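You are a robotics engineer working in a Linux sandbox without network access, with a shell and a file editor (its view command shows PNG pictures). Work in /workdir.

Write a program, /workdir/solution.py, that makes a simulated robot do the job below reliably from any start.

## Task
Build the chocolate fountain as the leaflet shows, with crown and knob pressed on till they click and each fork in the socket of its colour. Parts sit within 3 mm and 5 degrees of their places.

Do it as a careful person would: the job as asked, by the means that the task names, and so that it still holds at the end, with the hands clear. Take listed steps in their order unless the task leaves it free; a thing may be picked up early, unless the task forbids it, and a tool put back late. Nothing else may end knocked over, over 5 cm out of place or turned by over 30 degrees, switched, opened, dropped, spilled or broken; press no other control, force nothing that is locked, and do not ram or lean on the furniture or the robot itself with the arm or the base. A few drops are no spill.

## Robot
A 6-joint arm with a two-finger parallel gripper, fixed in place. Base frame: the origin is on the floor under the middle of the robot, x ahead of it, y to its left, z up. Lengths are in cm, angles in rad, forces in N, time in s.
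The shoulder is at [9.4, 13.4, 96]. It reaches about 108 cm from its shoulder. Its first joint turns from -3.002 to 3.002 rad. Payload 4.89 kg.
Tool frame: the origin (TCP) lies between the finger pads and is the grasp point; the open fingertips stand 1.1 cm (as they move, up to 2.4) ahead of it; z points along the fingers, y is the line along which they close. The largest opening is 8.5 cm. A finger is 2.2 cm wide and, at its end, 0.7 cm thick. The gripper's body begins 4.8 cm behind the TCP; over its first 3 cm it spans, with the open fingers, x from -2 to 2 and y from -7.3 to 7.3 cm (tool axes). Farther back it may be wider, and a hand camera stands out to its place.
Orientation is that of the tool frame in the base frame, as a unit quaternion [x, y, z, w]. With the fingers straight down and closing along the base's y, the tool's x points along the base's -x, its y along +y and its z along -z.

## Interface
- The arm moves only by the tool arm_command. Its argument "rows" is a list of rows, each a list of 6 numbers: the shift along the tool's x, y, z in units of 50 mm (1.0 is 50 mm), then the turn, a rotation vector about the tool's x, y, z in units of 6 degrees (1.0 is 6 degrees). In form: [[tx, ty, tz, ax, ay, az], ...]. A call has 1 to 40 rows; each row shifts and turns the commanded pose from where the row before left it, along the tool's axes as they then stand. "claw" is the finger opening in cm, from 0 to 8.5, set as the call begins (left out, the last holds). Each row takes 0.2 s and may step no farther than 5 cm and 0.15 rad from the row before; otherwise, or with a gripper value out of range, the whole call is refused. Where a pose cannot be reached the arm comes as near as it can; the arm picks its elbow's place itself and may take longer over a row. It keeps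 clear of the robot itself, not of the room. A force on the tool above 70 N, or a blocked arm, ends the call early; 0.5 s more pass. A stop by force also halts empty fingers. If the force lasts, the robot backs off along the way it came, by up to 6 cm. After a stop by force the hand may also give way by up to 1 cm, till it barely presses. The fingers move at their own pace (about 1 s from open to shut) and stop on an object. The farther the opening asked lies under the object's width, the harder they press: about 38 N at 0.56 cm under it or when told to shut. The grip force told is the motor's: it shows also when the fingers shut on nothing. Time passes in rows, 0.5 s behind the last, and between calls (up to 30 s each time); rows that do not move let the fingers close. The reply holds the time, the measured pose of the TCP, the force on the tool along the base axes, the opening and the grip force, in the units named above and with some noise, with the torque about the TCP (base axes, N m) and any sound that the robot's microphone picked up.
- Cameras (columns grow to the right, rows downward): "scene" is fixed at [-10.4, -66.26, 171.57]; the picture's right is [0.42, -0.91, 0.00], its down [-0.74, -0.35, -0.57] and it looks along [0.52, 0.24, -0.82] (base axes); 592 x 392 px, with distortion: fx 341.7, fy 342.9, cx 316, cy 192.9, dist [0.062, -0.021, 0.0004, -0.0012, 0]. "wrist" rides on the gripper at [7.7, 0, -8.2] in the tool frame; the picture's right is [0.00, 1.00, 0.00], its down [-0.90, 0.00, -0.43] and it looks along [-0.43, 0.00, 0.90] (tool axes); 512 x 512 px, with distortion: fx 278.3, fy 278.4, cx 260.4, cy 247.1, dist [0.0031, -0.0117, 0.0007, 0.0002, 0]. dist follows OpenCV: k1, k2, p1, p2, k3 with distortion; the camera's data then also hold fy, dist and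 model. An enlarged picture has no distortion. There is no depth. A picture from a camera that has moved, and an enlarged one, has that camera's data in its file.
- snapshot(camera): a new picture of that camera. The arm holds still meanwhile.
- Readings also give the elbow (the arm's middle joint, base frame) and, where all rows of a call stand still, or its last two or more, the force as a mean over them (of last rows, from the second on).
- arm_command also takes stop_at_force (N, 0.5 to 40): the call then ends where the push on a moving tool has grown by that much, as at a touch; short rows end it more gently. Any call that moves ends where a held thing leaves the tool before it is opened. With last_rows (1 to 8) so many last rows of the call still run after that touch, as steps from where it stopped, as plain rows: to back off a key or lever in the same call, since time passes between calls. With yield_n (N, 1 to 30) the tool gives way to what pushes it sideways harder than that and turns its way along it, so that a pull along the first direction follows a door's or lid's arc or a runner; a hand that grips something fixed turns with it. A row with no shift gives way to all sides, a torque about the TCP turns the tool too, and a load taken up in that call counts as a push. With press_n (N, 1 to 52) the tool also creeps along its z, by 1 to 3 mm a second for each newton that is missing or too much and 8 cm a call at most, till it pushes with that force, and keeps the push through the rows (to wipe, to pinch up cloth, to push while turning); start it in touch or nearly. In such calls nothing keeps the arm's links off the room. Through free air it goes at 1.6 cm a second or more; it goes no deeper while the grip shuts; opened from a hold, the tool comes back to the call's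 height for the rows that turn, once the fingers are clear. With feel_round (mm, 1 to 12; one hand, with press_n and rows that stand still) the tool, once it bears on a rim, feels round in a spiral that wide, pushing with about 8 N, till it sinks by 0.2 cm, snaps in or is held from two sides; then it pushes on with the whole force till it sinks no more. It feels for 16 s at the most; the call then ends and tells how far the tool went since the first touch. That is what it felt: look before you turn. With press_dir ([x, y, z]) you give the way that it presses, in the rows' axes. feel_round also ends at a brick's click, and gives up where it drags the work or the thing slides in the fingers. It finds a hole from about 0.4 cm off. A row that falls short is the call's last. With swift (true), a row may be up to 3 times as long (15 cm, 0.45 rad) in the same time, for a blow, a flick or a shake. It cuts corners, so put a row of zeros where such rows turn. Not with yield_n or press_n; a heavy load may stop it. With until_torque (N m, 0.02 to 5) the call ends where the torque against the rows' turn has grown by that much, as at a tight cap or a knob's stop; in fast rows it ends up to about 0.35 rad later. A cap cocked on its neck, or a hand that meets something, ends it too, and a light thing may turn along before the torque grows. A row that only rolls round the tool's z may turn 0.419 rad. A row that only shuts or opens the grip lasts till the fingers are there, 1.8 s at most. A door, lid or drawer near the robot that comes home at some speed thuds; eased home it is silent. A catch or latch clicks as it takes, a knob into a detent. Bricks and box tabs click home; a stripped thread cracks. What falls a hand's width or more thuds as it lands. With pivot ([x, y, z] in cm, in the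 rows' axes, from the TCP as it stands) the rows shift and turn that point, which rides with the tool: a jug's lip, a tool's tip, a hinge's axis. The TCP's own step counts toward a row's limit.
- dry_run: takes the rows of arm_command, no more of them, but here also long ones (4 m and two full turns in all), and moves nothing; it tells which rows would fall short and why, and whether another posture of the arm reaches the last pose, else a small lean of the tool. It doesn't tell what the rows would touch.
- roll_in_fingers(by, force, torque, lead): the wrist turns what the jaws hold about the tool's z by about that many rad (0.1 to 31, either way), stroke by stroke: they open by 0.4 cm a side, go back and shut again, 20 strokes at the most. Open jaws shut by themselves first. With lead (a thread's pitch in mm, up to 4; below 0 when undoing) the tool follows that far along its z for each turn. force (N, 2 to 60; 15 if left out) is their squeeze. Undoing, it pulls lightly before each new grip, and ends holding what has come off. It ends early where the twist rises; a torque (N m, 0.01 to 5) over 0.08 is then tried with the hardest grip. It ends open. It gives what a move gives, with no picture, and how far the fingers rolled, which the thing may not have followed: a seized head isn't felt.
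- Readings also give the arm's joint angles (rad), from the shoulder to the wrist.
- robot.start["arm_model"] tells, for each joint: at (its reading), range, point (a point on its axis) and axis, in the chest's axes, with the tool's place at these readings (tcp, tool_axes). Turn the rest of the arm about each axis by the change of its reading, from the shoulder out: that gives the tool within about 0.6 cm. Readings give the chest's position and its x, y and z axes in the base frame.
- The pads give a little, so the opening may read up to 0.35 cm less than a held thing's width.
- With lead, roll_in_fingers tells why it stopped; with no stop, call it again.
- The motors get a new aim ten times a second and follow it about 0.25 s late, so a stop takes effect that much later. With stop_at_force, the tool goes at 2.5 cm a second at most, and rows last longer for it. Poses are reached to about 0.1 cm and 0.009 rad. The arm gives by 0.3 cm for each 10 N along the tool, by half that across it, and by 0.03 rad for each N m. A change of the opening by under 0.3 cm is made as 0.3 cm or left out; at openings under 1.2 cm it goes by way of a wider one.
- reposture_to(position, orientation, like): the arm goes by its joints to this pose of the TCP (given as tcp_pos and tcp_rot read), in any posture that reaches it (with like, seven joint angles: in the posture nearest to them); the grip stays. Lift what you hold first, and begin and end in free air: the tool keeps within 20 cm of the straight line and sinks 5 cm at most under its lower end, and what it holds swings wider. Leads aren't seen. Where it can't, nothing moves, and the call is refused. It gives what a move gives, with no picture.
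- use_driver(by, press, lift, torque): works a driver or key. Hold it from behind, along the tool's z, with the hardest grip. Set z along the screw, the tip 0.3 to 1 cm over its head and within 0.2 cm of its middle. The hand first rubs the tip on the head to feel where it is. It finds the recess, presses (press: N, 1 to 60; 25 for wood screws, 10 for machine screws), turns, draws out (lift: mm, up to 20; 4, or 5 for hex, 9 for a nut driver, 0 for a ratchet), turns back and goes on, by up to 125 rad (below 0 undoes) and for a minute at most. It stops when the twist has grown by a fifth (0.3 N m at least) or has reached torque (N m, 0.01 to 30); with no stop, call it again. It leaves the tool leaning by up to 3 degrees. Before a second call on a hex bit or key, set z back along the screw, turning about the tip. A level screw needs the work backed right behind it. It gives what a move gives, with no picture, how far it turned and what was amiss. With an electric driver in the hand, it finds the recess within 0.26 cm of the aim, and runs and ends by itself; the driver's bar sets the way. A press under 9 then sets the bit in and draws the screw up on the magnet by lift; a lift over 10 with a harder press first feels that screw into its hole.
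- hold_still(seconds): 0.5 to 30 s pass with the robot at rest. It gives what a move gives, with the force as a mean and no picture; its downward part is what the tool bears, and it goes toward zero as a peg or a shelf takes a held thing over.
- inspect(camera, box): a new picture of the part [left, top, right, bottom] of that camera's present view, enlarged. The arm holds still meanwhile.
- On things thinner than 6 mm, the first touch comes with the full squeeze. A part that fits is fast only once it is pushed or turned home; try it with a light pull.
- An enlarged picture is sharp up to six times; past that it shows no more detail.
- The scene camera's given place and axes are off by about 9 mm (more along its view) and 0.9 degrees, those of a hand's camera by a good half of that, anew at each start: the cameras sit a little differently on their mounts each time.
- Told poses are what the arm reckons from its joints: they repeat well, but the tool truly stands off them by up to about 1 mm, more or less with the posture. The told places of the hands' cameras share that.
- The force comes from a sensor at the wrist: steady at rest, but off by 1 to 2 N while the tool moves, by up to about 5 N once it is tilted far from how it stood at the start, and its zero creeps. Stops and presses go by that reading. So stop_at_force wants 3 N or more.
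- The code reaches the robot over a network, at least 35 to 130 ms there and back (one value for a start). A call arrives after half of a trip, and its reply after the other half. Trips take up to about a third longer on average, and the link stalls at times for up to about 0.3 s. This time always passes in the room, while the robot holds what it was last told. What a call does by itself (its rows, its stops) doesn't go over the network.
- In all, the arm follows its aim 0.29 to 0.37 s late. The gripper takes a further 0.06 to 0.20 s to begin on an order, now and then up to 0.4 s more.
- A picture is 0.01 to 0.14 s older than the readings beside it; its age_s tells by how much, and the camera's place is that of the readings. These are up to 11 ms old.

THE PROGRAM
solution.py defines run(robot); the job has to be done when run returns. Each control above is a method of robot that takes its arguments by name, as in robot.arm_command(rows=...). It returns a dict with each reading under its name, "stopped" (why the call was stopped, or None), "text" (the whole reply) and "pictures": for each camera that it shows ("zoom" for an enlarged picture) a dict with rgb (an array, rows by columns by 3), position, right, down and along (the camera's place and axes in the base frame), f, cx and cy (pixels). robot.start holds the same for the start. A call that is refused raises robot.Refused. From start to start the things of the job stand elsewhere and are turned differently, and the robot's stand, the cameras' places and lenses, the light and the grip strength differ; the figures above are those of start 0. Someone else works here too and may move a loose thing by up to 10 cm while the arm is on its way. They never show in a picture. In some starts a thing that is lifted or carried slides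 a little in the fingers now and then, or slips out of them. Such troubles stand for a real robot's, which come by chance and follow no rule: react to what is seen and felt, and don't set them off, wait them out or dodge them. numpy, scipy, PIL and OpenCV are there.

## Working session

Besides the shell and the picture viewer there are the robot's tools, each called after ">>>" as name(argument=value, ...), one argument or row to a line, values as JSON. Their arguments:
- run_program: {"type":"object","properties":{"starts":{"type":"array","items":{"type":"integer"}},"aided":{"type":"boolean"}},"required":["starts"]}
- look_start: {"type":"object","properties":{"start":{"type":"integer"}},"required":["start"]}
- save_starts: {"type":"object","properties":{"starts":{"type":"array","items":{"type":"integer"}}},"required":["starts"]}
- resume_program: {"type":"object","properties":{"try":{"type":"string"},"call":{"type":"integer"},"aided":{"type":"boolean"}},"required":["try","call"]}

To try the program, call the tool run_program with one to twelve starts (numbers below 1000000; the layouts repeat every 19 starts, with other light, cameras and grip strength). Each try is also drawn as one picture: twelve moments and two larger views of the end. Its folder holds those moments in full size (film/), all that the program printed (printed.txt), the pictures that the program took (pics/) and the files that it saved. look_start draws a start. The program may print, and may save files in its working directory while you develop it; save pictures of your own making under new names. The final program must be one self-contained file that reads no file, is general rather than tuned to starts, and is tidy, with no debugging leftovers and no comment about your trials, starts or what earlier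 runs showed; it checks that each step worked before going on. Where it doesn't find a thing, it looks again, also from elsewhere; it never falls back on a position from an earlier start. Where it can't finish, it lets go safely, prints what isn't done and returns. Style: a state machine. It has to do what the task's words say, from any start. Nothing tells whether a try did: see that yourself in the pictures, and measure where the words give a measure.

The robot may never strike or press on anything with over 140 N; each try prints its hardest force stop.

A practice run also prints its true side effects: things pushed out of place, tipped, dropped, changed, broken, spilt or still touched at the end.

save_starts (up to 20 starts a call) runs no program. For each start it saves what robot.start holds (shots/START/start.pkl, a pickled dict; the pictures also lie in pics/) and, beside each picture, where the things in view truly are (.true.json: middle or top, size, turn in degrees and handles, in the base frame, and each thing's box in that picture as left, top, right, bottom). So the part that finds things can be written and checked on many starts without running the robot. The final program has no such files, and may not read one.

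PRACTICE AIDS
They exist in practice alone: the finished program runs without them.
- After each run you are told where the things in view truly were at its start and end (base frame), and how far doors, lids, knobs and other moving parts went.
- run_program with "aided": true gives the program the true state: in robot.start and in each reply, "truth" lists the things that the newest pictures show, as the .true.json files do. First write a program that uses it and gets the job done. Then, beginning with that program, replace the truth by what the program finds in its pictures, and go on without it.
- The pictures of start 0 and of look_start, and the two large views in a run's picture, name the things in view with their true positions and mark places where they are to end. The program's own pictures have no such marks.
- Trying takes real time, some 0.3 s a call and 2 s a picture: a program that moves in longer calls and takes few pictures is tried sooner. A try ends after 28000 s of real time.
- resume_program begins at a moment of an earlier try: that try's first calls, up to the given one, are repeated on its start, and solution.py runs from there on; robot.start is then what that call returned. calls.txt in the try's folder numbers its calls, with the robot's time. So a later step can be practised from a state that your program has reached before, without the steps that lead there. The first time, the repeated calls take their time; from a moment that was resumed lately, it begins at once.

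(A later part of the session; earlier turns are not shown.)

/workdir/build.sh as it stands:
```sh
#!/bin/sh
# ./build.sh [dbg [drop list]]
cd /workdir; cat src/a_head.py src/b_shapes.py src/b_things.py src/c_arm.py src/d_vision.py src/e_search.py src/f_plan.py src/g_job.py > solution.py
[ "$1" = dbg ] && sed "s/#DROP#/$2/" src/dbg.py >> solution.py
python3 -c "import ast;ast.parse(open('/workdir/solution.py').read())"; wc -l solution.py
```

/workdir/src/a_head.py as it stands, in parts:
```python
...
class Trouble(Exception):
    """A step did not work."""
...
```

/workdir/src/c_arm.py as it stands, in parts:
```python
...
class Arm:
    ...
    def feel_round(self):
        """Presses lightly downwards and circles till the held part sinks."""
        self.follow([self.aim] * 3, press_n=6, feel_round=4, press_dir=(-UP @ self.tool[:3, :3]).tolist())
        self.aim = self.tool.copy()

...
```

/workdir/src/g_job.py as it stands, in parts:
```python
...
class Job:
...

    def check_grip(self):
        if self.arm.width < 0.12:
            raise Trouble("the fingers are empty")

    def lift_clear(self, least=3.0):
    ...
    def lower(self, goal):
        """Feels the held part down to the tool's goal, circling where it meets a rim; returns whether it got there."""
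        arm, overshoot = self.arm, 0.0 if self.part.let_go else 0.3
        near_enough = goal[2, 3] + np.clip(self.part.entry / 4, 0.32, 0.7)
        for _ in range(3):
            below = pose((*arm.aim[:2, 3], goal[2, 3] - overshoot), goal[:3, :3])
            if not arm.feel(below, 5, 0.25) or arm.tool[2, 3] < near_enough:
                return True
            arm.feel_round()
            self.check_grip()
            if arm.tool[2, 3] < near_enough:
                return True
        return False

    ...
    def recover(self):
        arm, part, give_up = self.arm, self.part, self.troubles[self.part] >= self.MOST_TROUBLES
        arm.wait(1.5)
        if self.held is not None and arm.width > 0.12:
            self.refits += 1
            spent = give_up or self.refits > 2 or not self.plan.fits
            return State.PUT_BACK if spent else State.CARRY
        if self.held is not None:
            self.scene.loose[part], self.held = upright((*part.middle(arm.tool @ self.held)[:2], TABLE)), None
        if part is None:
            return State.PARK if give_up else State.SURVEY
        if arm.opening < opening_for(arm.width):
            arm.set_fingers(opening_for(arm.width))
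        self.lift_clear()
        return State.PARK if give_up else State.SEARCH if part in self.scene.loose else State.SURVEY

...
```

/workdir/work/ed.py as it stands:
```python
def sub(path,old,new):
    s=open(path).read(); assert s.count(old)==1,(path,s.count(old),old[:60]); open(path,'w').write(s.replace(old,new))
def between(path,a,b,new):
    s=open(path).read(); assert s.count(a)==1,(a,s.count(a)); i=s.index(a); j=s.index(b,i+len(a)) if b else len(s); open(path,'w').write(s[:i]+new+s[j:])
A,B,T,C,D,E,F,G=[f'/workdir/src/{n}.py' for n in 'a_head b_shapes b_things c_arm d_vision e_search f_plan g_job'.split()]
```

```bash
cd /workdir && python3 - <<'E'
import sys; sys.path.insert(0,'work')
from ed import *
sub(G,'''    def check_grip(self):
        if self.arm.width < 0.12:
            raise Trouble("the fingers are empty")
''','''    def grips(self):
        return self.held is not None and self.arm.width > max(self.plan.width - 0.8, 0.12)

    def check_grip(self):
        if not self.grips():
            raise Trouble("the fingers have lost it")
''')
sub(G,'''                return True
            arm.feel_round()
            self.check_grip()
''','''                return True
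            self.check_grip()
            arm.feel_round()
''')
sub(G,"        if self.held is not None and arm.width > 0.12:","        if self.grips():")
E
./build.sh dbg; rm -rf old/src_028; cp -r src old/src_028; du -sh runs
```

```text
1890 solution.py
4.0G	runs
```

>>> run_program(
  starts=[121,124,125,126,127,128,129,130,131,132,133,134],
)

```text
start 121: the program ran to its end; ended at 827 s after 451 calls; force stops 0; side effects: none; picture: runs/029_start121/film.png
truly, at the start (base frame, cm): fountain base middle [38.7, -40.1, 77.5], turned -164.0 degrees; fountain basin middle [73.5, -24.1, 75.7], turned 138.0 degrees; auger middle [17.4, -58.1, 81.0], turned -138.0 degrees; fountain column middle [10.6, -67.6, 81.1], turned 24.0 degrees; large tier middle [28.8, -68.2, 75.2], turned 115.0 degrees; medium tier middle [90.2, -15.0, 75.2], turned 159.0 degrees; small tier middle [62.2, 1.2, 75.2], turned 44.0 degrees; green dipping fork middle [60.8, -14.5, 76.0], turned -140.0 degrees; red dipping fork middle [57.8, -17.1, 76.0], turned -140.0 degrees; blue dipping fork middle [54.8, -19.7, 76.0], turned -140.0 degrees; yellow dipping fork middle [51.6, -22.4, 76.0], turned -140.0 degrees; fountain crown middle [75.6, 4.7, 75.1], turned -35.0 degrees; speed knob middle [93.5, -2.9, 74.9], turned -173.0 degrees; fork rest middle [56.4, -18.6, 74.9], turned -140.0 degrees; leaflet middle [60.5, -55.9, 87.3], turned -137.0 degrees
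truly, at the end (base frame, cm): fountain base middle [38.7, -40.1, 77.5], turned -164.0 degrees; fountain basin middle [39.5, -42.7, 80.2], turned 95.0 degrees; auger middle [39.5, -42.7, 85.6], turned -164.0 degrees; fountain column middle [39.5, -42.7, 85.9], turned -44.0 degrees; large tier middle [39.5, -42.8, 83.8], turned 132.0 degrees; medium tier middle [39.5, -42.8, 87.0], turned 115.0 degrees; small tier middle [39.5, -42.8, 90.0], turned -9.0 degrees; green dipping fork middle [31.7, -34.5, 81.7], turned -26.0 degrees; red dipping fork middle [46.2, -34.1, 81.7], turned -59.0 degrees; blue dipping fork middle [29.3, -39.0, 81.7], turned 122.0 degrees; yellow dipping fork middle [41.8, -31.6, 81.7], turned -49.0 degrees; fountain crown middle [39.5, -42.7, 93.3], turned 62.0 degrees; speed knob middle [36.6, -32.6, 76.9], turned 173.0 degrees; leaflet middle [60.5, -55.9, 87.3], turned -137.0 degrees
[219] crown, carry: it slipped out of the fingers
[283] crown, examine: it is not where it was seen
[451] The fountain is built.

start 124: the program ran to its end; ended at 556 s after 346 calls; force stops 0; side effects: none; picture: runs/029_start124/film.png
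truly, at the start (base frame, cm): fountain base middle [56.4, -48.2, 77.5], turned -129.0 degrees; fountain basin middle [79.5, -35.2, 75.7], turned -137.0 degrees; auger middle [30.1, -47.8, 81.0], turned -138.0 degrees; fountain column middle [44.7, -30.7, 81.1], turned 13.0 degrees; large tier middle [45.5, -68.6, 75.2], turned 145.0 degrees; medium tier middle [91.3, -20.5, 75.2], turned -59.0 degrees; small tier middle [107.7, -15.8, 75.2], turned 64.0 degrees; green dipping fork middle [69.9, -19.6, 76.0], turned -165.0 degrees; red dipping fork middle [66.0, -20.7, 76.0], turned -165.0 degrees; blue dipping fork middle [62.2, -21.7, 76.0], turned -165.0 degrees; yellow dipping fork middle [58.2, -22.7, 76.0], turned -165.0 degrees; fountain crown middle [86.2, 1.0, 75.1], turned -118.0 degrees; speed knob middle [79.8, -13.5, 74.9], turned 40.0 degrees; fork rest middle [64.1, -21.4, 74.9], turned -165.0 degrees
truly, at the end (base frame, cm): fountain base middle [56.4, -48.2, 77.5], turned -129.0 degrees; fountain basin middle [58.5, -49.9, 80.2], turned -157.0 degrees; auger middle [58.4, -49.9, 85.6], turned -131.0 degrees; fountain column middle [58.5, -50.0, 85.9], turned -10.0 degrees; large tier middle [58.5, -49.9, 83.8], turned 165.0 degrees; medium tier middle [58.5, -50.0, 87.0], turned -88.0 degrees; small tier middle [58.5, -50.0, 90.0], turned 23.0 degrees; green dipping fork middle [47.5, -47.6, 81.7], turned 46.0 degrees; red dipping fork middle [59.1, -39.0, 81.7], turned -24.0 degrees; blue dipping fork middle [47.9, -52.7, 81.7], turned 137.0 degrees; yellow dipping fork middle [53.9, -39.5, 81.7], turned 46.0 degrees; fountain crown middle [58.5, -50.0, 93.3], turned -158.0 degrees; speed knob middle [50.3, -43.3, 76.9], turned -30.0 degrees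; auger stand middle [30.1, -47.8, 75.2], turned -138.0 degrees
[346] The fountain is built.

start 125: the program ran to its end; ended at 591 s after 349 calls; force stops 0; side effects: none; picture: runs/029_start125/film.png
truly, at the start (base frame, cm): fountain base middle [46.9, -65.1, 77.5], turned -23.0 degrees; fountain basin middle [66.1, -49.4, 75.7], turned -131.0 degrees; auger middle [21.5, -59.2, 81.0], turned -121.0 degrees; fountain column middle [30.7, -53.1, 81.1], turned -144.0 degrees; large tier middle [33.7, -86.0, 75.2], turned 135.0 degrees; medium tier middle [79.6, -40.8, 75.2], turned -131.0 degrees; small tier middle [94.5, -38.6, 75.2], turned -64.0 degrees; green dipping fork middle [48.3, -31.7, 76.0], turned -133.0 degrees; red dipping fork middle [45.6, -34.6, 76.0], turned -133.0 degrees; blue dipping fork middle [42.9, -37.6, 76.0], turned -133.0 degrees; yellow dipping fork middle [40.0, -40.6, 76.0], turned -133.0 degrees; fountain crown middle [87.0, -25.6, 75.1], turned 143.0 degrees; speed knob middle [73.4, -16.9, 74.9], turned 103.0 degrees
truly, at the end (base frame, cm): fountain base middle [46.9, -65.1, 77.5], turned -23.0 degrees; fountain basin middle [48.0, -62.6, 80.2], turned -168.0 degrees; auger middle [47.9, -62.6, 85.6], turned -30.0 degrees; fountain column middle [48.0, -62.7, 85.9], turned -141.0 degrees; large tier middle [48.0, -62.7, 83.8], turned 150.0 degrees; medium tier middle [48.0, -62.7, 87.0], turned -154.0 degrees; small tier middle [48.0, -62.7, 90.0], turned -96.0 degrees; green dipping fork middle [48.7, -73.9, 81.7], turned 122.0 degrees; red dipping fork middle [37.3, -65.0, 81.7], turned 90.0 degrees; blue dipping fork middle [53.4, -72.0, 81.7], turned 123.0 degrees; yellow dipping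 fork middle [39.2, -69.7, 81.7], turned 121.0 degrees; fountain crown middle [48.0, -62.7, 93.3], turned 111.0 degrees; speed knob middle [43.8, -72.3, 76.9], turned 71.0 degrees; fork rest middle [44.3, -36.3, 74.9], turned -133.0 degrees
[349] The fountain is built.

start 126: the program ran to its end; ended at 609 s after 378 calls; force stops 0; side effects: none; picture: runs/029_start126/film.png
truly, at the start (base frame, cm): fountain base middle [48.5, -43.5, 77.5], turned 134.0 degrees; fountain basin middle [69.5, -54.6, 75.7], turned -127.0 degrees; auger middle [55.2, -59.7, 81.0], turned -126.0 degrees; fountain column middle [28.9, -67.0, 81.1], turned -39.0 degrees; large tier middle [37.0, -76.2, 75.2], turned 59.0 degrees; medium tier middle [89.7, -38.9, 75.2], turned 94.0 degrees; small tier middle [92.5, -17.1, 75.2], turned -146.0 degrees; green dipping fork middle [77.2, -19.0, 76.0], turned -144.0 degrees; red dipping fork middle [73.9, -21.4, 76.0], turned -144.0 degrees; blue dipping fork middle [70.7, -23.7, 76.0], turned -144.0 degrees; yellow dipping fork middle [67.3, -26.1, 76.0], turned -144.0 degrees; fountain crown middle [100.7, -8.8, 75.1], turned 67.0 degrees; speed knob middle [78.2, -30.7, 74.9], turned 153.0 degrees; fork rest middle [72.4, -22.7, 74.9], turned -144.0 degrees
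truly, at the end (base frame, cm): fountain base middle [48.5, -43.5, 77.5], turned 134.0 degrees; fountain basin middle [46.6, -45.3, 80.2], turned -134.0 degrees; auger middle [46.6, -45.4, 85.6], turned 136.0 degrees; fountain column middle [46.6, -45.4, 85.9], turned 14.0 degrees; large tier middle [46.6, -45.3, 83.8], turned 75.0 degrees; medium tier middle [46.6, -45.4, 87.0], turned 56.0 degrees; small tier middle [46.7, -45.4, 90.0], turned 169.0 degrees; green dipping fork middle [50.1, -34.6, 81.7], turned -50.0 degrees; red dipping fork middle [57.4, -47.2, 81.7], turned -92.0 degrees; blue dipping fork middle [44.9, -34.6, 81.7], turned -11.0 degrees; yellow dipping fork middle [57.4, -42.0, 81.7], turned -102.0 degrees; fountain crown middle [46.6, -45.4, 93.3], turned 11.0 degrees; speed knob middle [54.1, -38.0, 76.9], turned 98.0 degrees
[168] medium tier, grasp: it is not where it was seen
[378] The fountain is built.

start 127: the program ran to its end; ended at 426 s after 242 calls; force stops 1, the hardest at 70 N; side effects: none; picture: runs/029_start127/film.png
truly, at the start (base frame, cm): fountain base middle [35.8, -52.5, 77.5], turned 53.0 degrees; fountain basin middle [62.0, -44.8, 75.7], turned -54.0 degrees; auger middle [16.6, -58.3, 81.0], turned -113.0 degrees; fountain column middle [20.7, -74.1, 81.1], turned 85.0 degrees; large tier middle [40.0, -80.7, 75.2], turned -40.0 degrees; medium tier middle [83.1, -31.1, 75.2], turned -19.0 degrees; small tier middle [90.5, -18.4, 75.2], turned -27.0 degrees; green dipping fork middle [60.0, -21.8, 76.0], turned -162.0 degrees; red dipping fork middle [56.2, -23.0, 76.0], turned -162.0 degrees; blue dipping fork middle [52.4, -24.2, 76.0], turned -162.0 degrees; yellow dipping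 fork middle [48.5, -25.5, 76.0], turned -162.0 degrees; fountain crown middle [75.3, -11.5, 75.1], turned -143.0 degrees; speed knob middle [72.2, -17.3, 74.9], turned 55.0 degrees; fork rest middle [54.3, -23.8, 74.9], turned -162.0 degrees
truly, at the end (base frame, cm): fountain base middle [35.8, -52.5, 77.5], turned 53.0 degrees; fountain basin middle [33.7, -50.8, 80.2], turned -62.0 degrees; auger middle [33.7, -50.9, 85.6], turned 49.0 degrees; fountain column middle [18.1, -79.1, 76.1], turned -174.0 degrees; large tier middle [40.0, -80.7, 75.2], turned -40.0 degrees; medium tier middle [83.1, -31.1, 75.2], turned -19.0 degrees; small tier middle [90.5, -18.4, 75.2], turned -27.0 degrees; green dipping fork middle [60.0, -21.8, 76.0], turned -162.0 degrees; red dipping fork middle [56.2, -23.0, 76.0], turned -162.0 degrees; blue dipping fork middle [52.4, -24.2, 76.0], turned -162.0 degrees; yellow dipping fork middle [48.5, -25.5, 76.0], turned -162.0 degrees; fountain crown middle [75.3, -11.5, 75.1], turned -143.0 degrees; speed knob middle [42.0, -57.2, 76.9], turned -77.0 degrees; auger stand middle [16.6, -58.3, 75.2], turned -113.0 degrees
[47] knob, align: it can't be made out in the fingers
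[52] knob, align: it can't be made out in the fingers
[57] knob, align: it can't be made out in the fingers
[180] column, carry: it slipped out of the fingers
[217] column, grasp: the arm was stopped on its way (stopped in row 12: the force on the tool passed its limit at 70 N (the readings are from after the stop); the commanded pose is now the measured one)
[221] column, search: there is no place to look from
[223] column, search: there is no place to look from
[225] column, search: there is no place to look from
[227] column, search: there is no place to look from
[229] column, search: there is no place to look from
[231] column, search: there is no place to look from
[233] column, search: there is no place to look from
[235] column, search: there is no place to look from
[237] column, search: there is no place to look from
[239] column, search: there is no place to look from
[242] column, park: there is no place to look from
[242] Not done: column, large tier, medium tier, small tier, crown, blue fork, green fork, yellow fork, red fork.

start 128: the program ran to its end; ended at 625 s after 385 calls; force stops 0; side effects: none; picture: runs/029_start128/film.png
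truly, at the start (base frame, cm): fountain base middle [41.3, -39.4, 77.5], turned -127.0 degrees; fountain basin middle [69.3, -32.1, 75.7], turned -146.0 degrees; auger middle [18.5, -44.1, 81.0], turned -167.0 degrees; fountain column middle [13.8, -55.7, 81.1], turned 73.0 degrees; large tier middle [33.6, -64.7, 75.2], turned 60.0 degrees; medium tier middle [77.6, -15.7, 75.2], turned 47.0 degrees; small tier middle [70.7, 3.8, 75.2], turned -153.0 degrees; green dipping fork middle [61.0, -17.6, 76.0], turned -156.0 degrees; red dipping fork middle [57.3, -19.3, 76.0], turned -156.0 degrees; blue dipping fork middle [53.7, -20.9, 76.0], turned -156.0 degrees; yellow dipping fork middle [49.9, -22.7, 76.0], turned -156.0 degrees; fountain crown middle [68.1, -6.7, 75.1], turned -128.0 degrees; speed knob middle [92.5, -18.7, 74.9], turned -76.0 degrees; fork rest middle [55.5, -20.3, 74.9], turned -156.0 degrees; auger stand middle [18.5, -44.1, 75.2], turned -167.0 degrees; leaflet middle [77.7, -54.2, 87.3], turned -136.0 degrees
truly, at the end (base frame, cm): fountain base middle [41.3, -39.4, 77.5], turned -127.0 degrees; fountain basin middle [43.5, -41.0, 80.2], turned -174.0 degrees; auger middle [43.4, -41.0, 85.6], turned -134.0 degrees; fountain column middle [43.4, -40.9, 85.9], turned 111.0 degrees; large tier middle [43.4, -40.9, 83.8], turned 81.0 degrees; medium tier middle [43.5, -40.9, 87.0], turned 5.0 degrees; small tier middle [43.4, -40.9, 90.0], turned 155.0 degrees; green dipping fork middle [32.3, -39.0, 81.7], turned -14.0 degrees; red dipping fork middle [43.6, -30.1, 81.7], turned -20.0 degrees; blue dipping fork middle [33.0, -44.1, 81.7], turned 149.0 degrees; yellow dipping fork middle [38.6, -30.8, 81.7], turned -33.0 degrees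; fountain crown middle [43.4, -40.9, 93.3], turned -166.0 degrees; speed knob middle [35.1, -34.6, 76.9], turned -136.0 degrees
[39] knob, grasp: it is not where it was seen
[385] The fountain is built.

start 129: the program ran to its end; ended at 622 s after 375 calls; force stops 0; side effects: none; picture: runs/029_start129/film.png
truly, at the start (base frame, cm): fountain base middle [47.5, -44.9, 77.5], turned -2.0 degrees; fountain basin middle [73.2, -32.4, 75.7], turned -134.0 degrees; auger middle [29.0, -62.9, 81.0], turned -136.0 degrees; fountain column middle [18.2, -58.0, 81.1], turned 127.0 degrees; large tier middle [36.9, -74.6, 75.2], turned 147.0 degrees; medium tier middle [88.6, -23.8, 75.2], turned 146.0 degrees; small tier middle [98.7, -32.3, 75.2], turned 21.0 degrees; green dipping fork middle [63.5, -15.3, 76.0], turned -119.0 degrees; red dipping fork middle [61.5, -18.8, 76.0], turned -119.0 degrees; blue dipping fork middle [59.6, -22.2, 76.0], turned -119.0 degrees; yellow dipping fork middle [57.6, -25.8, 76.0], turned -119.0 degrees; fountain crown middle [71.5, -10.6, 75.1], turned -148.0 degrees; speed knob middle [91.9, -12.7, 74.9], turned 86.0 degrees; fork rest middle [60.7, -20.7, 74.9], turned -119.0 degrees
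truly, at the end (base frame, cm): fountain base middle [47.5, -44.9, 77.5], turned -2.0 degrees; fountain basin middle [47.7, -42.2, 80.2], turned -159.0 degrees; auger middle [47.6, -42.2, 85.6], turned -11.0 degrees; fountain column middle [47.7, -42.3, 85.9], turned 117.0 degrees; large tier middle [47.6, -42.3, 83.8], turned 167.0 degrees; medium tier middle [47.7, -42.4, 87.0], turned 114.0 degrees; small tier middle [47.7, -42.4, 90.0], turned -10.0 degrees; green dipping fork middle [52.4, -52.6, 81.7], turned 173.0 degrees; red dipping fork middle [38.5, -48.3, 81.7], turned 114.0 degrees; blue dipping fork middle [56.2, -49.0, 81.7], turned -76.0 degrees; yellow dipping fork middle [42.0, -52.1, 81.7], turned 172.0 degrees; fountain crown middle [47.7, -42.3, 93.3], turned 140.0 degrees; speed knob middle [47.2, -52.7, 76.9], turned 60.0 degrees
[192] small tier, grasp: it is not where it was seen
[375] The fountain is built.

start 130: the program ran to its end; ended at 582 s after 348 calls; force stops 0; side effects: none; picture: runs/029_start130/film.png
truly, at the start (base frame, cm): fountain base middle [55.0, -59.2, 77.5], turned 34.0 degrees; fountain basin middle [74.0, -39.0, 75.7], turned -136.0 degrees; auger middle [33.5, -51.8, 81.0], turned -97.0 degrees; fountain column middle [19.3, -64.9, 81.1], turned 80.0 degrees; large tier middle [48.4, -84.4, 75.2], turned -22.0 degrees; medium tier middle [100.7, -39.7, 75.2], turned 169.0 degrees; small tier middle [73.0, -13.1, 75.2], turned 151.0 degrees; green dipping fork middle [63.8, -19.3, 76.0], turned -128.0 degrees; red dipping fork middle [61.3, -22.4, 76.0], turned -128.0 degrees; blue dipping fork middle [58.8, -25.6, 76.0], turned -128.0 degrees; yellow dipping fork middle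 [56.3, -28.8, 76.0], turned -128.0 degrees; fountain crown middle [88.6, -14.3, 75.1], turned -43.0 degrees; speed knob middle [41.9, -34.8, 74.9], turned -173.0 degrees; fork rest middle [60.2, -24.2, 74.9], turned -128.0 degrees
truly, at the end (base frame, cm): fountain base middle [55.0, -59.2, 77.5], turned 34.0 degrees; fountain basin middle [53.5, -56.9, 80.2], turned -164.0 degrees; auger middle [53.5, -56.9, 85.6], turned 29.0 degrees; fountain column middle [53.5, -56.9, 85.9], turned 153.0 degrees; large tier middle [53.5, -56.9, 83.8], turned -8.0 degrees; medium tier middle [53.5, -56.9, 87.0], turned 132.0 degrees; small tier middle [53.5, -57.0, 90.0], turned 115.0 degrees; green dipping fork middle [63.3, -62.4, 81.7], turned 140.0 degrees; red dipping fork middle [49.7, -67.2, 81.7], turned 139.0 degrees; blue dipping fork middle [64.4, -57.4, 81.7], turned -54.0 degrees; yellow dipping fork middle [54.6, -68.2, 81.7], turned 118.0 degrees; fountain crown middle [53.5, -56.9, 93.3], turned -81.0 degrees; speed knob middle [59.3, -65.7, 76.9], turned 140.0 degrees; auger stand middle [33.5, -51.8, 75.2], turned -97.0 degrees
[348] The fountain is built.

start 131: the program ran to its end; ended at 587 s after 347 calls; force stops 0; side effects: none; picture: runs/029_start131/film.png
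truly, at the start (base frame, cm): fountain base middle [54.8, -51.1, 77.5], turned 11.0 degrees; fountain basin middle [79.8, -34.4, 75.7], turned -134.0 degrees; auger middle [29.8, -62.5, 81.0], turned -146.0 degrees; fountain column middle [24.4, -68.4, 81.1], turned -105.0 degrees; large tier middle [40.9, -76.7, 75.2], turned 106.0 degrees; medium tier middle [93.9, -14.9, 75.2], turned -37.0 degrees; small tier middle [79.0, -7.9, 75.2], turned 114.0 degrees; green dipping fork middle [67.4, -13.4, 76.0], turned -135.0 degrees; red dipping fork middle [64.6, -16.3, 76.0], turned -135.0 degrees; blue dipping fork middle [61.8, -19.1, 76.0], turned -135.0 degrees; yellow dipping fork middle [58.9, -22.1, 76.0], turned -135.0 degrees; fountain crown middle [103.4, -34.9, 75.1], turned 172.0 degrees; speed knob middle [83.9, -0.9, 74.9], turned -127.0 degrees; fork rest middle [63.3, -17.9, 74.9], turned -135.0 degrees
truly, at the end (base frame, cm): fountain base middle [54.8, -51.1, 77.5], turned 11.0 degrees; fountain basin middle [54.2, -48.5, 80.2], turned -153.0 degrees; auger middle [54.2, -48.5, 85.6], turned 12.0 degrees; fountain column middle [54.2, -48.4, 85.9], turned 134.0 degrees; large tier middle [54.3, -48.4, 83.8], turned 119.0 degrees; medium tier middle [54.2, -48.3, 87.0], turned -76.0 degrees; small tier middle [54.3, -48.5, 90.0], turned 75.0 degrees; green dipping fork middle [61.4, -57.2, 81.7], turned 147.0 degrees; red dipping fork middle [46.9, -56.5, 81.7], turned 116.0 degrees; blue dipping fork middle [64.1, -52.9, 81.7], turned -53.0 degrees; yellow dipping fork middle [51.1, -59.3, 81.7], turned 146.0 degrees; fountain crown middle [54.2, -48.4, 93.3], turned 144.0 degrees; speed knob middle [56.4, -58.7, 76.9], turned -175.0 degrees
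[347] The fountain is built.

start 132: the program ran to its end; ended at 645 s after 376 calls; force stops 0; side effects: none; picture: runs/029_start132/film.png
truly, at the start (base frame, cm): fountain base middle [47.5, -48.1, 77.5], turned -140.0 degrees; fountain basin middle [68.8, -36.0, 75.7], turned -125.0 degrees; auger middle [22.2, -44.0, 81.0], turned -131.0 degrees; fountain column middle [11.4, -72.7, 81.1], turned 71.0 degrees; large tier middle [35.9, -66.6, 75.2], turned -110.0 degrees; medium tier middle [75.4, -9.2, 75.2], turned -115.0 degrees; green dipping fork middle [63.4, -12.5, 76.0], turned -137.0 degrees; red dipping fork middle [60.5, -15.2, 76.0], turned -137.0 degrees; blue dipping fork middle [57.6, -17.9, 76.0], turned -137.0 degrees; yellow dipping fork middle [54.6, -20.8, 76.0], turned -137.0 degrees; fountain crown middle [65.2, -3.8, 75.1], turned -112.0 degrees; speed knob middle [46.4, -27.3, 74.9], turned -166.0 degrees; auger stand middle [22.2, -44.0, 75.2], turned -131.0 degrees
truly, at the end (base frame, cm): fountain base middle [47.5, -48.1, 77.5], turned -140.0 degrees; fountain basin middle [49.3, -50.1, 80.2], turned -144.0 degrees; auger middle [49.2, -50.2, 85.6], turned -146.0 degrees; fountain column middle [49.3, -50.2, 85.9], turned 99.0 degrees; large tier middle [49.2, -50.2, 83.8], turned -90.0 degrees; medium tier middle [49.3, -50.3, 87.0], turned -155.0 degrees; small tier middle [49.2, -50.3, 90.0], turned -109.0 degrees; green dipping fork middle [38.7, -45.8, 81.7], turned 76.0 degrees; red dipping fork middle [51.9, -39.7, 81.7], turned -34.0 degrees; blue dipping fork middle [38.3, -50.9, 81.7], turned 126.0 degrees; yellow dipping fork middle [46.8, -39.2, 81.7], turned -25.0 degrees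; fountain crown middle [49.3, -50.2, 93.3], turned 168.0 degrees; speed knob middle [42.5, -42.2, 76.9], turned 143.0 degrees
[193] small tier, grasp: it is not where it was seen
[376] The fountain is built.

start 133: the program ran to its end; ended at 579 s after 343 calls; force stops 0; side effects: none; picture: runs/029_start133/film.png
truly, at the start (base frame, cm): fountain base middle [48.3, -46.9, 77.5], turned 46.0 degrees; fountain basin middle [71.4, -37.4, 75.7], turned -136.0 degrees; auger middle [32.6, -62.2, 81.0], turned -110.0 degrees; fountain column middle [25.1, -51.2, 81.1], turned -26.0 degrees; large tier middle [25.1, -76.8, 75.2], turned 97.0 degrees; medium tier middle [80.1, -24.2, 75.2], turned 143.0 degrees; small tier middle [90.4, -17.3, 75.2], turned -31.0 degrees; green dipping fork middle [60.3, -12.3, 76.0], turned -114.0 degrees; red dipping fork middle [58.6, -16.0, 76.0], turned -114.0 degrees; blue dipping fork middle [57.0, -19.6, 76.0], turned -114.0 degrees; yellow dipping fork middle [55.3, -23.4, 76.0], turned -114.0 degrees; fountain crown middle [75.5, -13.3, 75.1], turned -142.0 degrees; speed knob middle [34.3, -32.7, 74.9], turned -149.0 degrees; fork rest middle [57.9, -18.0, 74.9], turned -114.0 degrees
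truly, at the end (base frame, cm): fountain base middle [48.3, -46.9, 77.5], turned 46.0 degrees; fountain basin middle [46.4, -45.0, 80.2], turned -180.0 degrees; auger middle [46.4, -45.1, 85.6], turned 38.0 degrees; fountain column middle [46.4, -45.1, 85.9], turned 46.0 degrees; large tier middle [46.4, -45.1, 83.8], turned 122.0 degrees; medium tier middle [46.4, -45.2, 87.0], turned 110.0 degrees; small tier middle [46.4, -45.2, 90.0], turned -75.0 degrees; green dipping fork middle [57.1, -48.3, 81.7], turned -178.0 degrees; red dipping fork middle [44.8, -55.9, 81.7], turned 162.0 degrees; blue dipping fork middle [57.1, -43.1, 81.7], turned -88.0 degrees; yellow dipping fork middle [50.0, -55.7, 81.7], turned 162.0 degrees; fountain crown middle [46.4, -45.1, 93.3], turned 175.0 degrees; speed knob middle [53.9, -52.4, 76.9], turned -174.0 degrees
[343] The fountain is built.

start 134: the program ran to its end; ended at 712 s after 454 calls; force stops 0; side effects: none; picture: runs/029_start134/film.png
truly, at the start (base frame, cm): fountain base middle [50.0, -42.8, 77.5], turned 135.0 degrees; fountain basin middle [70.3, -30.1, 75.7], turned -146.0 degrees; auger middle [35.4, -52.6, 81.0], turned -118.0 degrees; fountain column middle [33.3, -37.4, 81.1], turned 40.0 degrees; large tier middle [40.9, -71.8, 75.2], turned 33.0 degrees; medium tier middle [89.8, -26.2, 75.2], turned 46.0 degrees; small tier middle [62.9, -7.7, 75.2], turned -120.0 degrees; green dipping fork middle [50.5, -14.7, 76.0], turned -136.0 degrees; red dipping fork middle [47.6, -17.5, 76.0], turned -136.0 degrees; blue dipping fork middle [44.7, -20.3, 76.0], turned -136.0 degrees; yellow dipping fork middle [41.8, -23.2, 76.0], turned -136.0 degrees; fountain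 crown middle [78.7, 0.3, 75.1], turned -165.0 degrees; speed knob middle [69.3, 3.3, 74.9], turned -68.0 degrees; fork rest middle [46.3, -19.1, 74.9], turned -136.0 degrees
truly, at the end (base frame, cm): fountain base middle [50.0, -42.8, 77.5], turned 135.0 degrees; fountain basin middle [48.1, -44.7, 80.2], turned -173.0 degrees; auger middle [48.1, -44.8, 85.6], turned 134.0 degrees; fountain column middle [48.1, -44.8, 85.9], turned 15.0 degrees; large tier middle [48.2, -44.8, 83.8], turned 37.0 degrees; medium tier middle [48.1, -44.9, 87.0], turned 21.0 degrees; small tier middle [48.1, -44.8, 90.0], turned -153.0 degrees; green dipping fork middle [51.6, -34.0, 81.7], turned -60.0 degrees; red dipping fork middle [58.8, -46.6, 81.7], turned 159.0 degrees; blue dipping fork middle [46.5, -33.9, 81.7], turned -49.0 degrees; yellow dipping fork middle [58.9, -41.3, 81.7], turned -63.0 degrees; fountain crown middle [48.1, -44.8, 93.3], turned 150.0 degrees; speed knob middle [55.6, -37.4, 76.9], turned -142.0 degrees; auger stand middle [35.4, -52.6, 75.2], turned -118.0 degrees
[71] basin, grasp: it is not where it was seen
[230] small tier, carry: it slipped out of the fingers
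[268] small tier, carry: it slipped out of the fingers
[454] The fountain is built.
```

```bash
cd /workdir && ls runs | tail -30 && ls runs/029_start127 && wc -l src/*
```

```text
027_start106
027_start107
027_start108
027_start109
027_start110
027_start111
028_start112
028_start113
028_start114
028_start115
028_start116
028_start117
028_start118
028_start119
028_start120
028_start121
028_start122
028_start123
029_start121
029_start124
029_start125
029_start126
029_start127
029_start128
029_start129
029_start130
029_start131
029_start132
029_start133
029_start134
calls.txt
film
film.png
log.pkl
log.txt
pics
printed.txt
solution.py
states.pkl
  114 src/a_head.py
  108 src/b_shapes.py
  151 src/b_things.py
  257 src/c_arm.py
  219 src/d_vision.py
   79 src/dbg.py
  281 src/e_search.py
  246 src/f_plan.py
  435 src/g_job.py
 1890 total
```

```bash
cd /workdir && cat runs/029_start127/printed.txt | head -80; echo ------; cat runs/029_start127/log.txt | cut -c1-220 | sed -n 1,200p
```

```text
[47] knob, align: it can't be made out in the fingers
[52] knob, align: it can't be made out in the fingers
[57] knob, align: it can't be made out in the fingers
[180] column, carry: it slipped out of the fingers
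[217] column, grasp: the arm was stopped on its way (stopped in row 12: the force on the tool passed its limit at 70 N (the readings are from after the stop); the commanded pose is now the measured one)
[221] column, search: there is no place to look from
[223] column, search: there is no place to look from
[225] column, search: there is no place to look from
[227] column, search: there is no place to look from
[229] column, search: there is no place to look from
[231] column, search: there is no place to look from
[233] column, search: there is no place to look from
[235] column, search: there is no place to look from
[237] column, search: there is no place to look from
[239] column, search: there is no place to look from
[242] column, park: there is no place to look from
[242] Not done: column, large tier, medium tier, small tier, crown, blue fork, green fork, yellow fork, red fork.
------
[0 0s] SURVEY  cpu 0
[19 22s] CALIBRATE  cpu 1
[19 22s]    base 0.26 915
[19 22s]    base 0.83 927
[19 22s]    base 0.87 926
[19 22s]    base 0.34 903
[19 22s]    base 0.21 898
[19 22s]    base 0.33 905
[19 22s]    table [52.15, -57.94] [35.45000076293945, 71.18000030517578] [72.58, -69.07, 87.29] base [33.89, -50.95] -37.27
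[31 43s]    base 0.95 921
[31 43s]    base 0.95 914
[31 43s]    base 0.93 920
[31 43s]    base 0.95 916
[31 43s]    table [52.07, -57.91] [35.27000045776367, 70.98999786376953] [72.59, -69.06, 87.29] base [33.66, -50.87] -37.19
[31 43s] MAP  cpu 9
[31 43s]    search basin 0.96 674 [61.97, -44.86, 75.7] 0.0 
[31 43s]    search large tier 0.78 781 [40.09, -80.77, 75.25] 0.0 
[31 43s]    search medium tier 0.84 733 [83.2, -31.15, 75.25] 0.0 
[31 43s]    search small tier 0.81 580 [90.76, -18.39, 75.25] 0.0 
[31 43s]    search auger 0.63 513 [16.56, -58.2, 81.0] 0.0 
[31 43s]    search column 0.66 777 [20.71, -74.04, 81.1] 0.0 
[31 43s]    search crown 0.9 689 [75.25, -11.46, 75.1] 0.0 
[31 43s]    search blue fork 0.75 270 [52.4, -24.24, 76.0] 90.0 
[31 43s]    search green fork 0.64 272 [60.05, -21.79, 76.0] 90.0 
[31 43s]    search yellow fork 0.73 414 [48.48, -25.44, 76.0] 90.0 
[31 43s]    search red fork 0.75 273 [56.21, -23.0, 76.0] 90.0 
[31 43s]    search knob 0.97 238 [72.23, -17.31, 74.9] 0.0 
[31 43s] CHOOSE  cpu 24
[31 43s] APPROACH KNOB cpu 24
[32 43s]    plan True 29.31 tilt 0 roll [-1.33, 0.31] spin -100
[35 72s]    look knob 1.0 77 [72.17, -17.28, 74.9] 0.0 
[35 72s] GRASP KNOB cpu 25
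[36 72s]    plan True 29.31 tilt 0 roll [-1.33, 0.31] spin -100
[39 76s]    look knob 0.97 71 [72.18, -17.35, 74.9] 0.0 
[43 82s] CARRY KNOB cpu 25
[45 88s] ALIGN KNOB cpu 25
[47 88s]    held knob 0.25 53 [42.18, -57.47, 81.15] 0.4 
[47 88s]      moved [0.15, -0.22, 0.22]
[47 88s] !! knob, align: it can't be made out in the fingers
[47 88s] RECOVER KNOB cpu 26
[48 91s] CARRY KNOB cpu 26
[50 94s] ALIGN KNOB cpu 26
[52 94s]    held knob 0.25 53 [42.2, -57.47, 81.11] 0.3 
[52 94s]      moved [0.15, -0.22, 0.21]
[52 94s] !! knob, align: it can't be made out in the fingers
[52 94s] RECOVER KNOB cpu 26
[53 97s] CARRY KNOB cpu 26
[55 100s] ALIGN KNOB cpu 26
[57 100s]    held knob 0.27 52 [42.17, -57.47, 81.11] 0.3 
[57 100s]      moved [0.16, -0.22, 0.21]
[57 100s] !! knob, align: it can't be made out in the fingers
[57 100s] RECOVER KNOB cpu 26
[58 103s] PUT_BACK KNOB cpu 26
[61 113s]    lowered True [0.07, -0.05, -0.39] 2.09
[63 116s] SEARCH KNOB cpu 26
[73 129s]    search knob 0.98 214 [71.81, -17.84, 74.9] 0.0 
[73 129s] EXAMINE KNOB cpu 26
[85 146s]    examined knob 1.0 285 [71.84, -17.83, 74.9] 0.0 
[85 146s] APPROACH KNOB cpu 33
[86 146s]    plan True 29.17 tilt 0 roll [-0.99, 0.31] spin -80
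[89 160s]    look knob 1.0 77 [71.82, -17.87, 74.9] 0.0 
[89 160s] GRASP KNOB cpu 34
[90 160s]    plan True 29.16 tilt 0 roll [-0.99, 0.31] spin -80
[93 164s]    look knob 1.0 72 [71.81, -17.85, 74.9] 0.0 
[96 168s] CARRY KNOB cpu 34
[98 175s] ALIGN KNOB cpu 35
[100 175s]    held knob 0.9 71 [41.97, -57.36, 80.93] 0.9 
[100 175s]      moved [-0.01, -0.06, -0.07]
[103 178s] FIT KNOB cpu 35
[104 180s]     stop stopped in row 6: the force on the tool changed by as much a [42.09, -57.14, 79.88] [-0.1, 0.4, 0.3] 2.36 
[105 183s]     stop stopped in row 3: it sank and bears again, or is held from t [42.0, -57.1, 79.07] [-0.7, 0.6, 1.9] 2.36 
[105 183s]    lowered True [-0.11, 0.02, 0.06] 2.36
[107 186s] PRESS KNOB cpu 35
[111 196s]     stop stopped in row 24: the force on the tool changed by as much  [42.15, -57.27, 80.41] [0.0, 0.2, 1.4] 0.49 
[112 199s]     stop stopped in row 12: the force on the tool changed by as much  [42.18, -57.28, 80.4] [0.0, 0.0, 2.0] 0.43 
[113 202s]     stop stopped in row 14: the force on the tool changed by as much  [42.18, -57.29, 80.4] [-0.3, -0.3, 2.9] 0.43 
[114 207s]     stop stopped in row 23: the force on the tool changed by as much  [42.16, -57.26, 80.27] [-0.3, 0.4, 4.4] 0.4 snap
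[116 210s] VERIFY KNOB cpu 35
[118 212s]    seated knob 0.97 75 [41.99, -57.12, 76.96] 1.0 
[118 212s]      off [-0.11, 0.15, 0.06]
[118 212s] CHOOSE KNOB cpu 35
[118 212s] APPROACH BASIN cpu 35
[119 212s]    plan True 1.0 tilt 0 roll [-0.06, -0.35] spin 30
[122 218s]    look basin 0.96 260 [61.96, -44.82, 75.7] 0.0 
[122 218s] GRASP BASIN cpu 35
[123 218s]    plan True 1.0 tilt 0 roll [-0.06, -0.35] spin 30
[126 222s]    look basin 0.98 171 [61.93, -44.83, 75.7] 0.0 
[129 226s] CARRY BASIN cpu 36
[131 231s] ALIGN BASIN cpu 36
[133 231s]    held basin 0.83 149 [33.6, -50.74, 85.2] 3.5 
[133 231s]      moved [-0.03, 0.13, -0.52]
[136 234s]    held basin 0.82 149 [33.64, -50.83, 84.47] 0.3 
[136 234s]      moved [-0.0, -0.0, -0.02]
[139 237s] FIT BASIN cpu 37
[140 241s]     stop stopped in row 15: the force on the tool changed by as much  [39.56, -45.53, 82.87] [0.0, -0.2, -0.6] 0.36 
[140 241s]    lowered True [-0.03, 0.05, -0.04] 0.36
[142 244s] VERIFY BASIN cpu 37
[144 245s]    seated basin 0.98 182 [33.68, -50.82, 80.18] 0.4 
[144 245s]      off [0.02, 0.04, -0.02]
[144 245s] CHOOSE BASIN cpu 37
[144 245s] APPROACH AUGER cpu 37
[145 245s]    plan True 1.7 tilt 0 roll [0.82, -1.58] spin 0
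[148 252s]    look auger 0.88 250 [16.62, -58.23, 81.0] 0.0 
[148 252s] GRASP AUGER cpu 38
[149 252s]    plan True 1.73 tilt 0 roll [0.3, -2.18] spin 0
[152 257s]    look auger 0.82 263 [16.6, -58.19, 81.0] 0.0 
[155 263s] CARRY AUGER cpu 38
[157 271s] ALIGN AUGER cpu 38
[159 271s]    held auger 0.72 278 [33.7, -50.9, 90.33] 0.2 
[159 271s]      moved [0.02, 0.02, -0.03]
[162 275s] FIT AUGER cpu 39
[163 278s]     stop stopped in row 12: the force on the tool changed by as much  [33.65, -50.85, 89.19] [0.0, 0.3, 0.3] 2.23 
[163 278s]    lowered True [0.03, 0.02, -0.04] 2.23
[165 281s] VERIFY AUGER cpu 39
[167 283s]    seated auger 0.82 251 [33.62, -50.91, 85.63] 0.1 
[167 283s]      off [-0.04, -0.04, 0.03]
[167 283s] CHOOSE AUGER cpu 39
[167 283s] APPROACH COLUMN cpu 39
[168 283s]    plan True 13.92 tilt 0 roll [-0.33, 0.56] spin 0
[171 290s]    look column 0.94 374 [20.72, -74.08, 81.1] 0.0 
[171 290s] GRASP COLUMN cpu 40
[172 290s]    plan True 13.88 tilt 0 roll [-0.33, 0.48] spin 120
[175 294s]    look column 0.91 376 [20.7, -74.06, 81.1] 0.0 
[178 300s] CARRY COLUMN cpu 40
[180 303s]     stop stopped in row 6: the held thing left the tool; the commande [24.91, -68.98, 98.65] [0.3, 0.4, 0.2] 0.0 
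[180 303s] !! column, carry: it slipped out of the fingers
[180 303s] RECOVER COLUMN cpu 40
[183 308s] SEARCH COLUMN cpu 40
[193 321s]    search column 0.21 1104 [39.53, -62.02, 81.1] 0.0 
[193 321s]    search fallen column 0.58 1039 [17.51, -78.99, 76.34] 93.7 
[193 321s]    search fallen column 0.44 529 [7.38, -49.7, 78.93] 36.1 
[193 321s]    search fallen column 0.35 602 [43.08, -57.16, 74.57] 94.5 
[193 321s]    search fallen column 0.19 876 [40.44, -61.49, 83.9] 5.9 
[193 321s]    search fallen column 0.29 409 [33.13, -45.36, 82.82] 114.0 
[193 321s]    search fallen column 0.22 1075 [34.41, -55.74, 84.96] 15.3 
[193 321s] EXAMINE COLUMN cpu 63
[205 360s]    examined column 0.54 1324 [17.32, -79.16, 76.18] 94.4 
[205 360s] APPROACH COLUMN cpu 66
[206 360s]    plan True 23.42 tilt 22 roll [-2.63, 0.08] spin 120
[210 374s]    look column 0.71 389 [17.4, -79.01, 76.18] 94.4 
[210 374s] GRASP COLUMN cpu 67
[211 374s]     dry row 29 (row 29: the arm would meet the robot's body; short by 5.2 cm and 0.175 rad; another posture of the arm reaches t
[212 374s]     dry row 24, 25 (row 24: the arm would meet the robot's body; short by 1.1 cm and 0.07 rad; another posture of the arm reache
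[213 374s]    plan True 35.82 tilt 37 roll [0.27, 1.21] spin 0
[216 383s]    look column 0.6 305 [17.33, -79.05, 76.18] 94.4 
[217 386s]     stop stopped in row 12: the force on the tool passed its limit at [14.35, -81.65, 80.72] [-4.5, -2.1, 1.5] 5.27 
[217 386s] !! column, grasp: the arm was stopped on its way (stopped in row 12: the force on the tool passed its limit at 70 N (the readings are from after the stop); the commanded pose is now the measured one)
[217 386s] RECOVER COLUMN cpu 68
[220 391s] SEARCH COLUMN cpu 68
[221 393s] !! column, search: there is no place to look from
[221 393s] RECOVER COLUMN cpu 68
[223 396s] SEARCH COLUMN cpu 68
[223 396s] !! column, search: there is no place to look from
[223 396s] RECOVER COLUMN cpu 68
[225 399s] SEARCH COLUMN cpu 68
[225 399s] !! column, search: there is no place to look from
[225 399s] RECOVER COLUMN cpu 68
[227 402s] SEARCH COLUMN cpu 68
[227 402s] !! column, search: there is no place to look from
[227 402s] RECOVER COLUMN cpu 68
[229 406s] SEARCH COLUMN cpu 68
[229 406s] !! column, search: there is no place to look from
[229 406s] RECOVER COLUMN cpu 68
[231 409s] SEARCH COLUMN cpu 68
[231 409s] !! column, search: there is no place to look from
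[231 409s] RECOVER COLUMN cpu 68
[233 412s] SEARCH COLUMN cpu 68
[233 412s] !! column, search: there is no place to look from
[233 412s] RECOVER COLUMN cpu 68
[235 415s] SEARCH COLUMN cpu 68
[235 415s] !! column, search: there is no place to look from
[235 415s] RECOVER COLUMN cpu 68
[237 418s] SEARCH COLUMN cpu 68
[237 418s] !! column, search: there is no place to look from
[237 418s] RECOVER COLUMN cpu 68
[239 422s] SEARCH COLUMN cpu 68
[239 422s] !! column, search: there is no place to look from
[239 422s] RECOVER COLUMN cpu 68
[241 425s] PARK COLUMN cpu 68
[242 426s] !! column, park: there is no place to look from
[242 426s] !! Not done: column, large tier, medium tier, small tier, crown, blue fork, green fork, yellow fork, red fork.
[242 426s] cpu 68.08 MB 227
```

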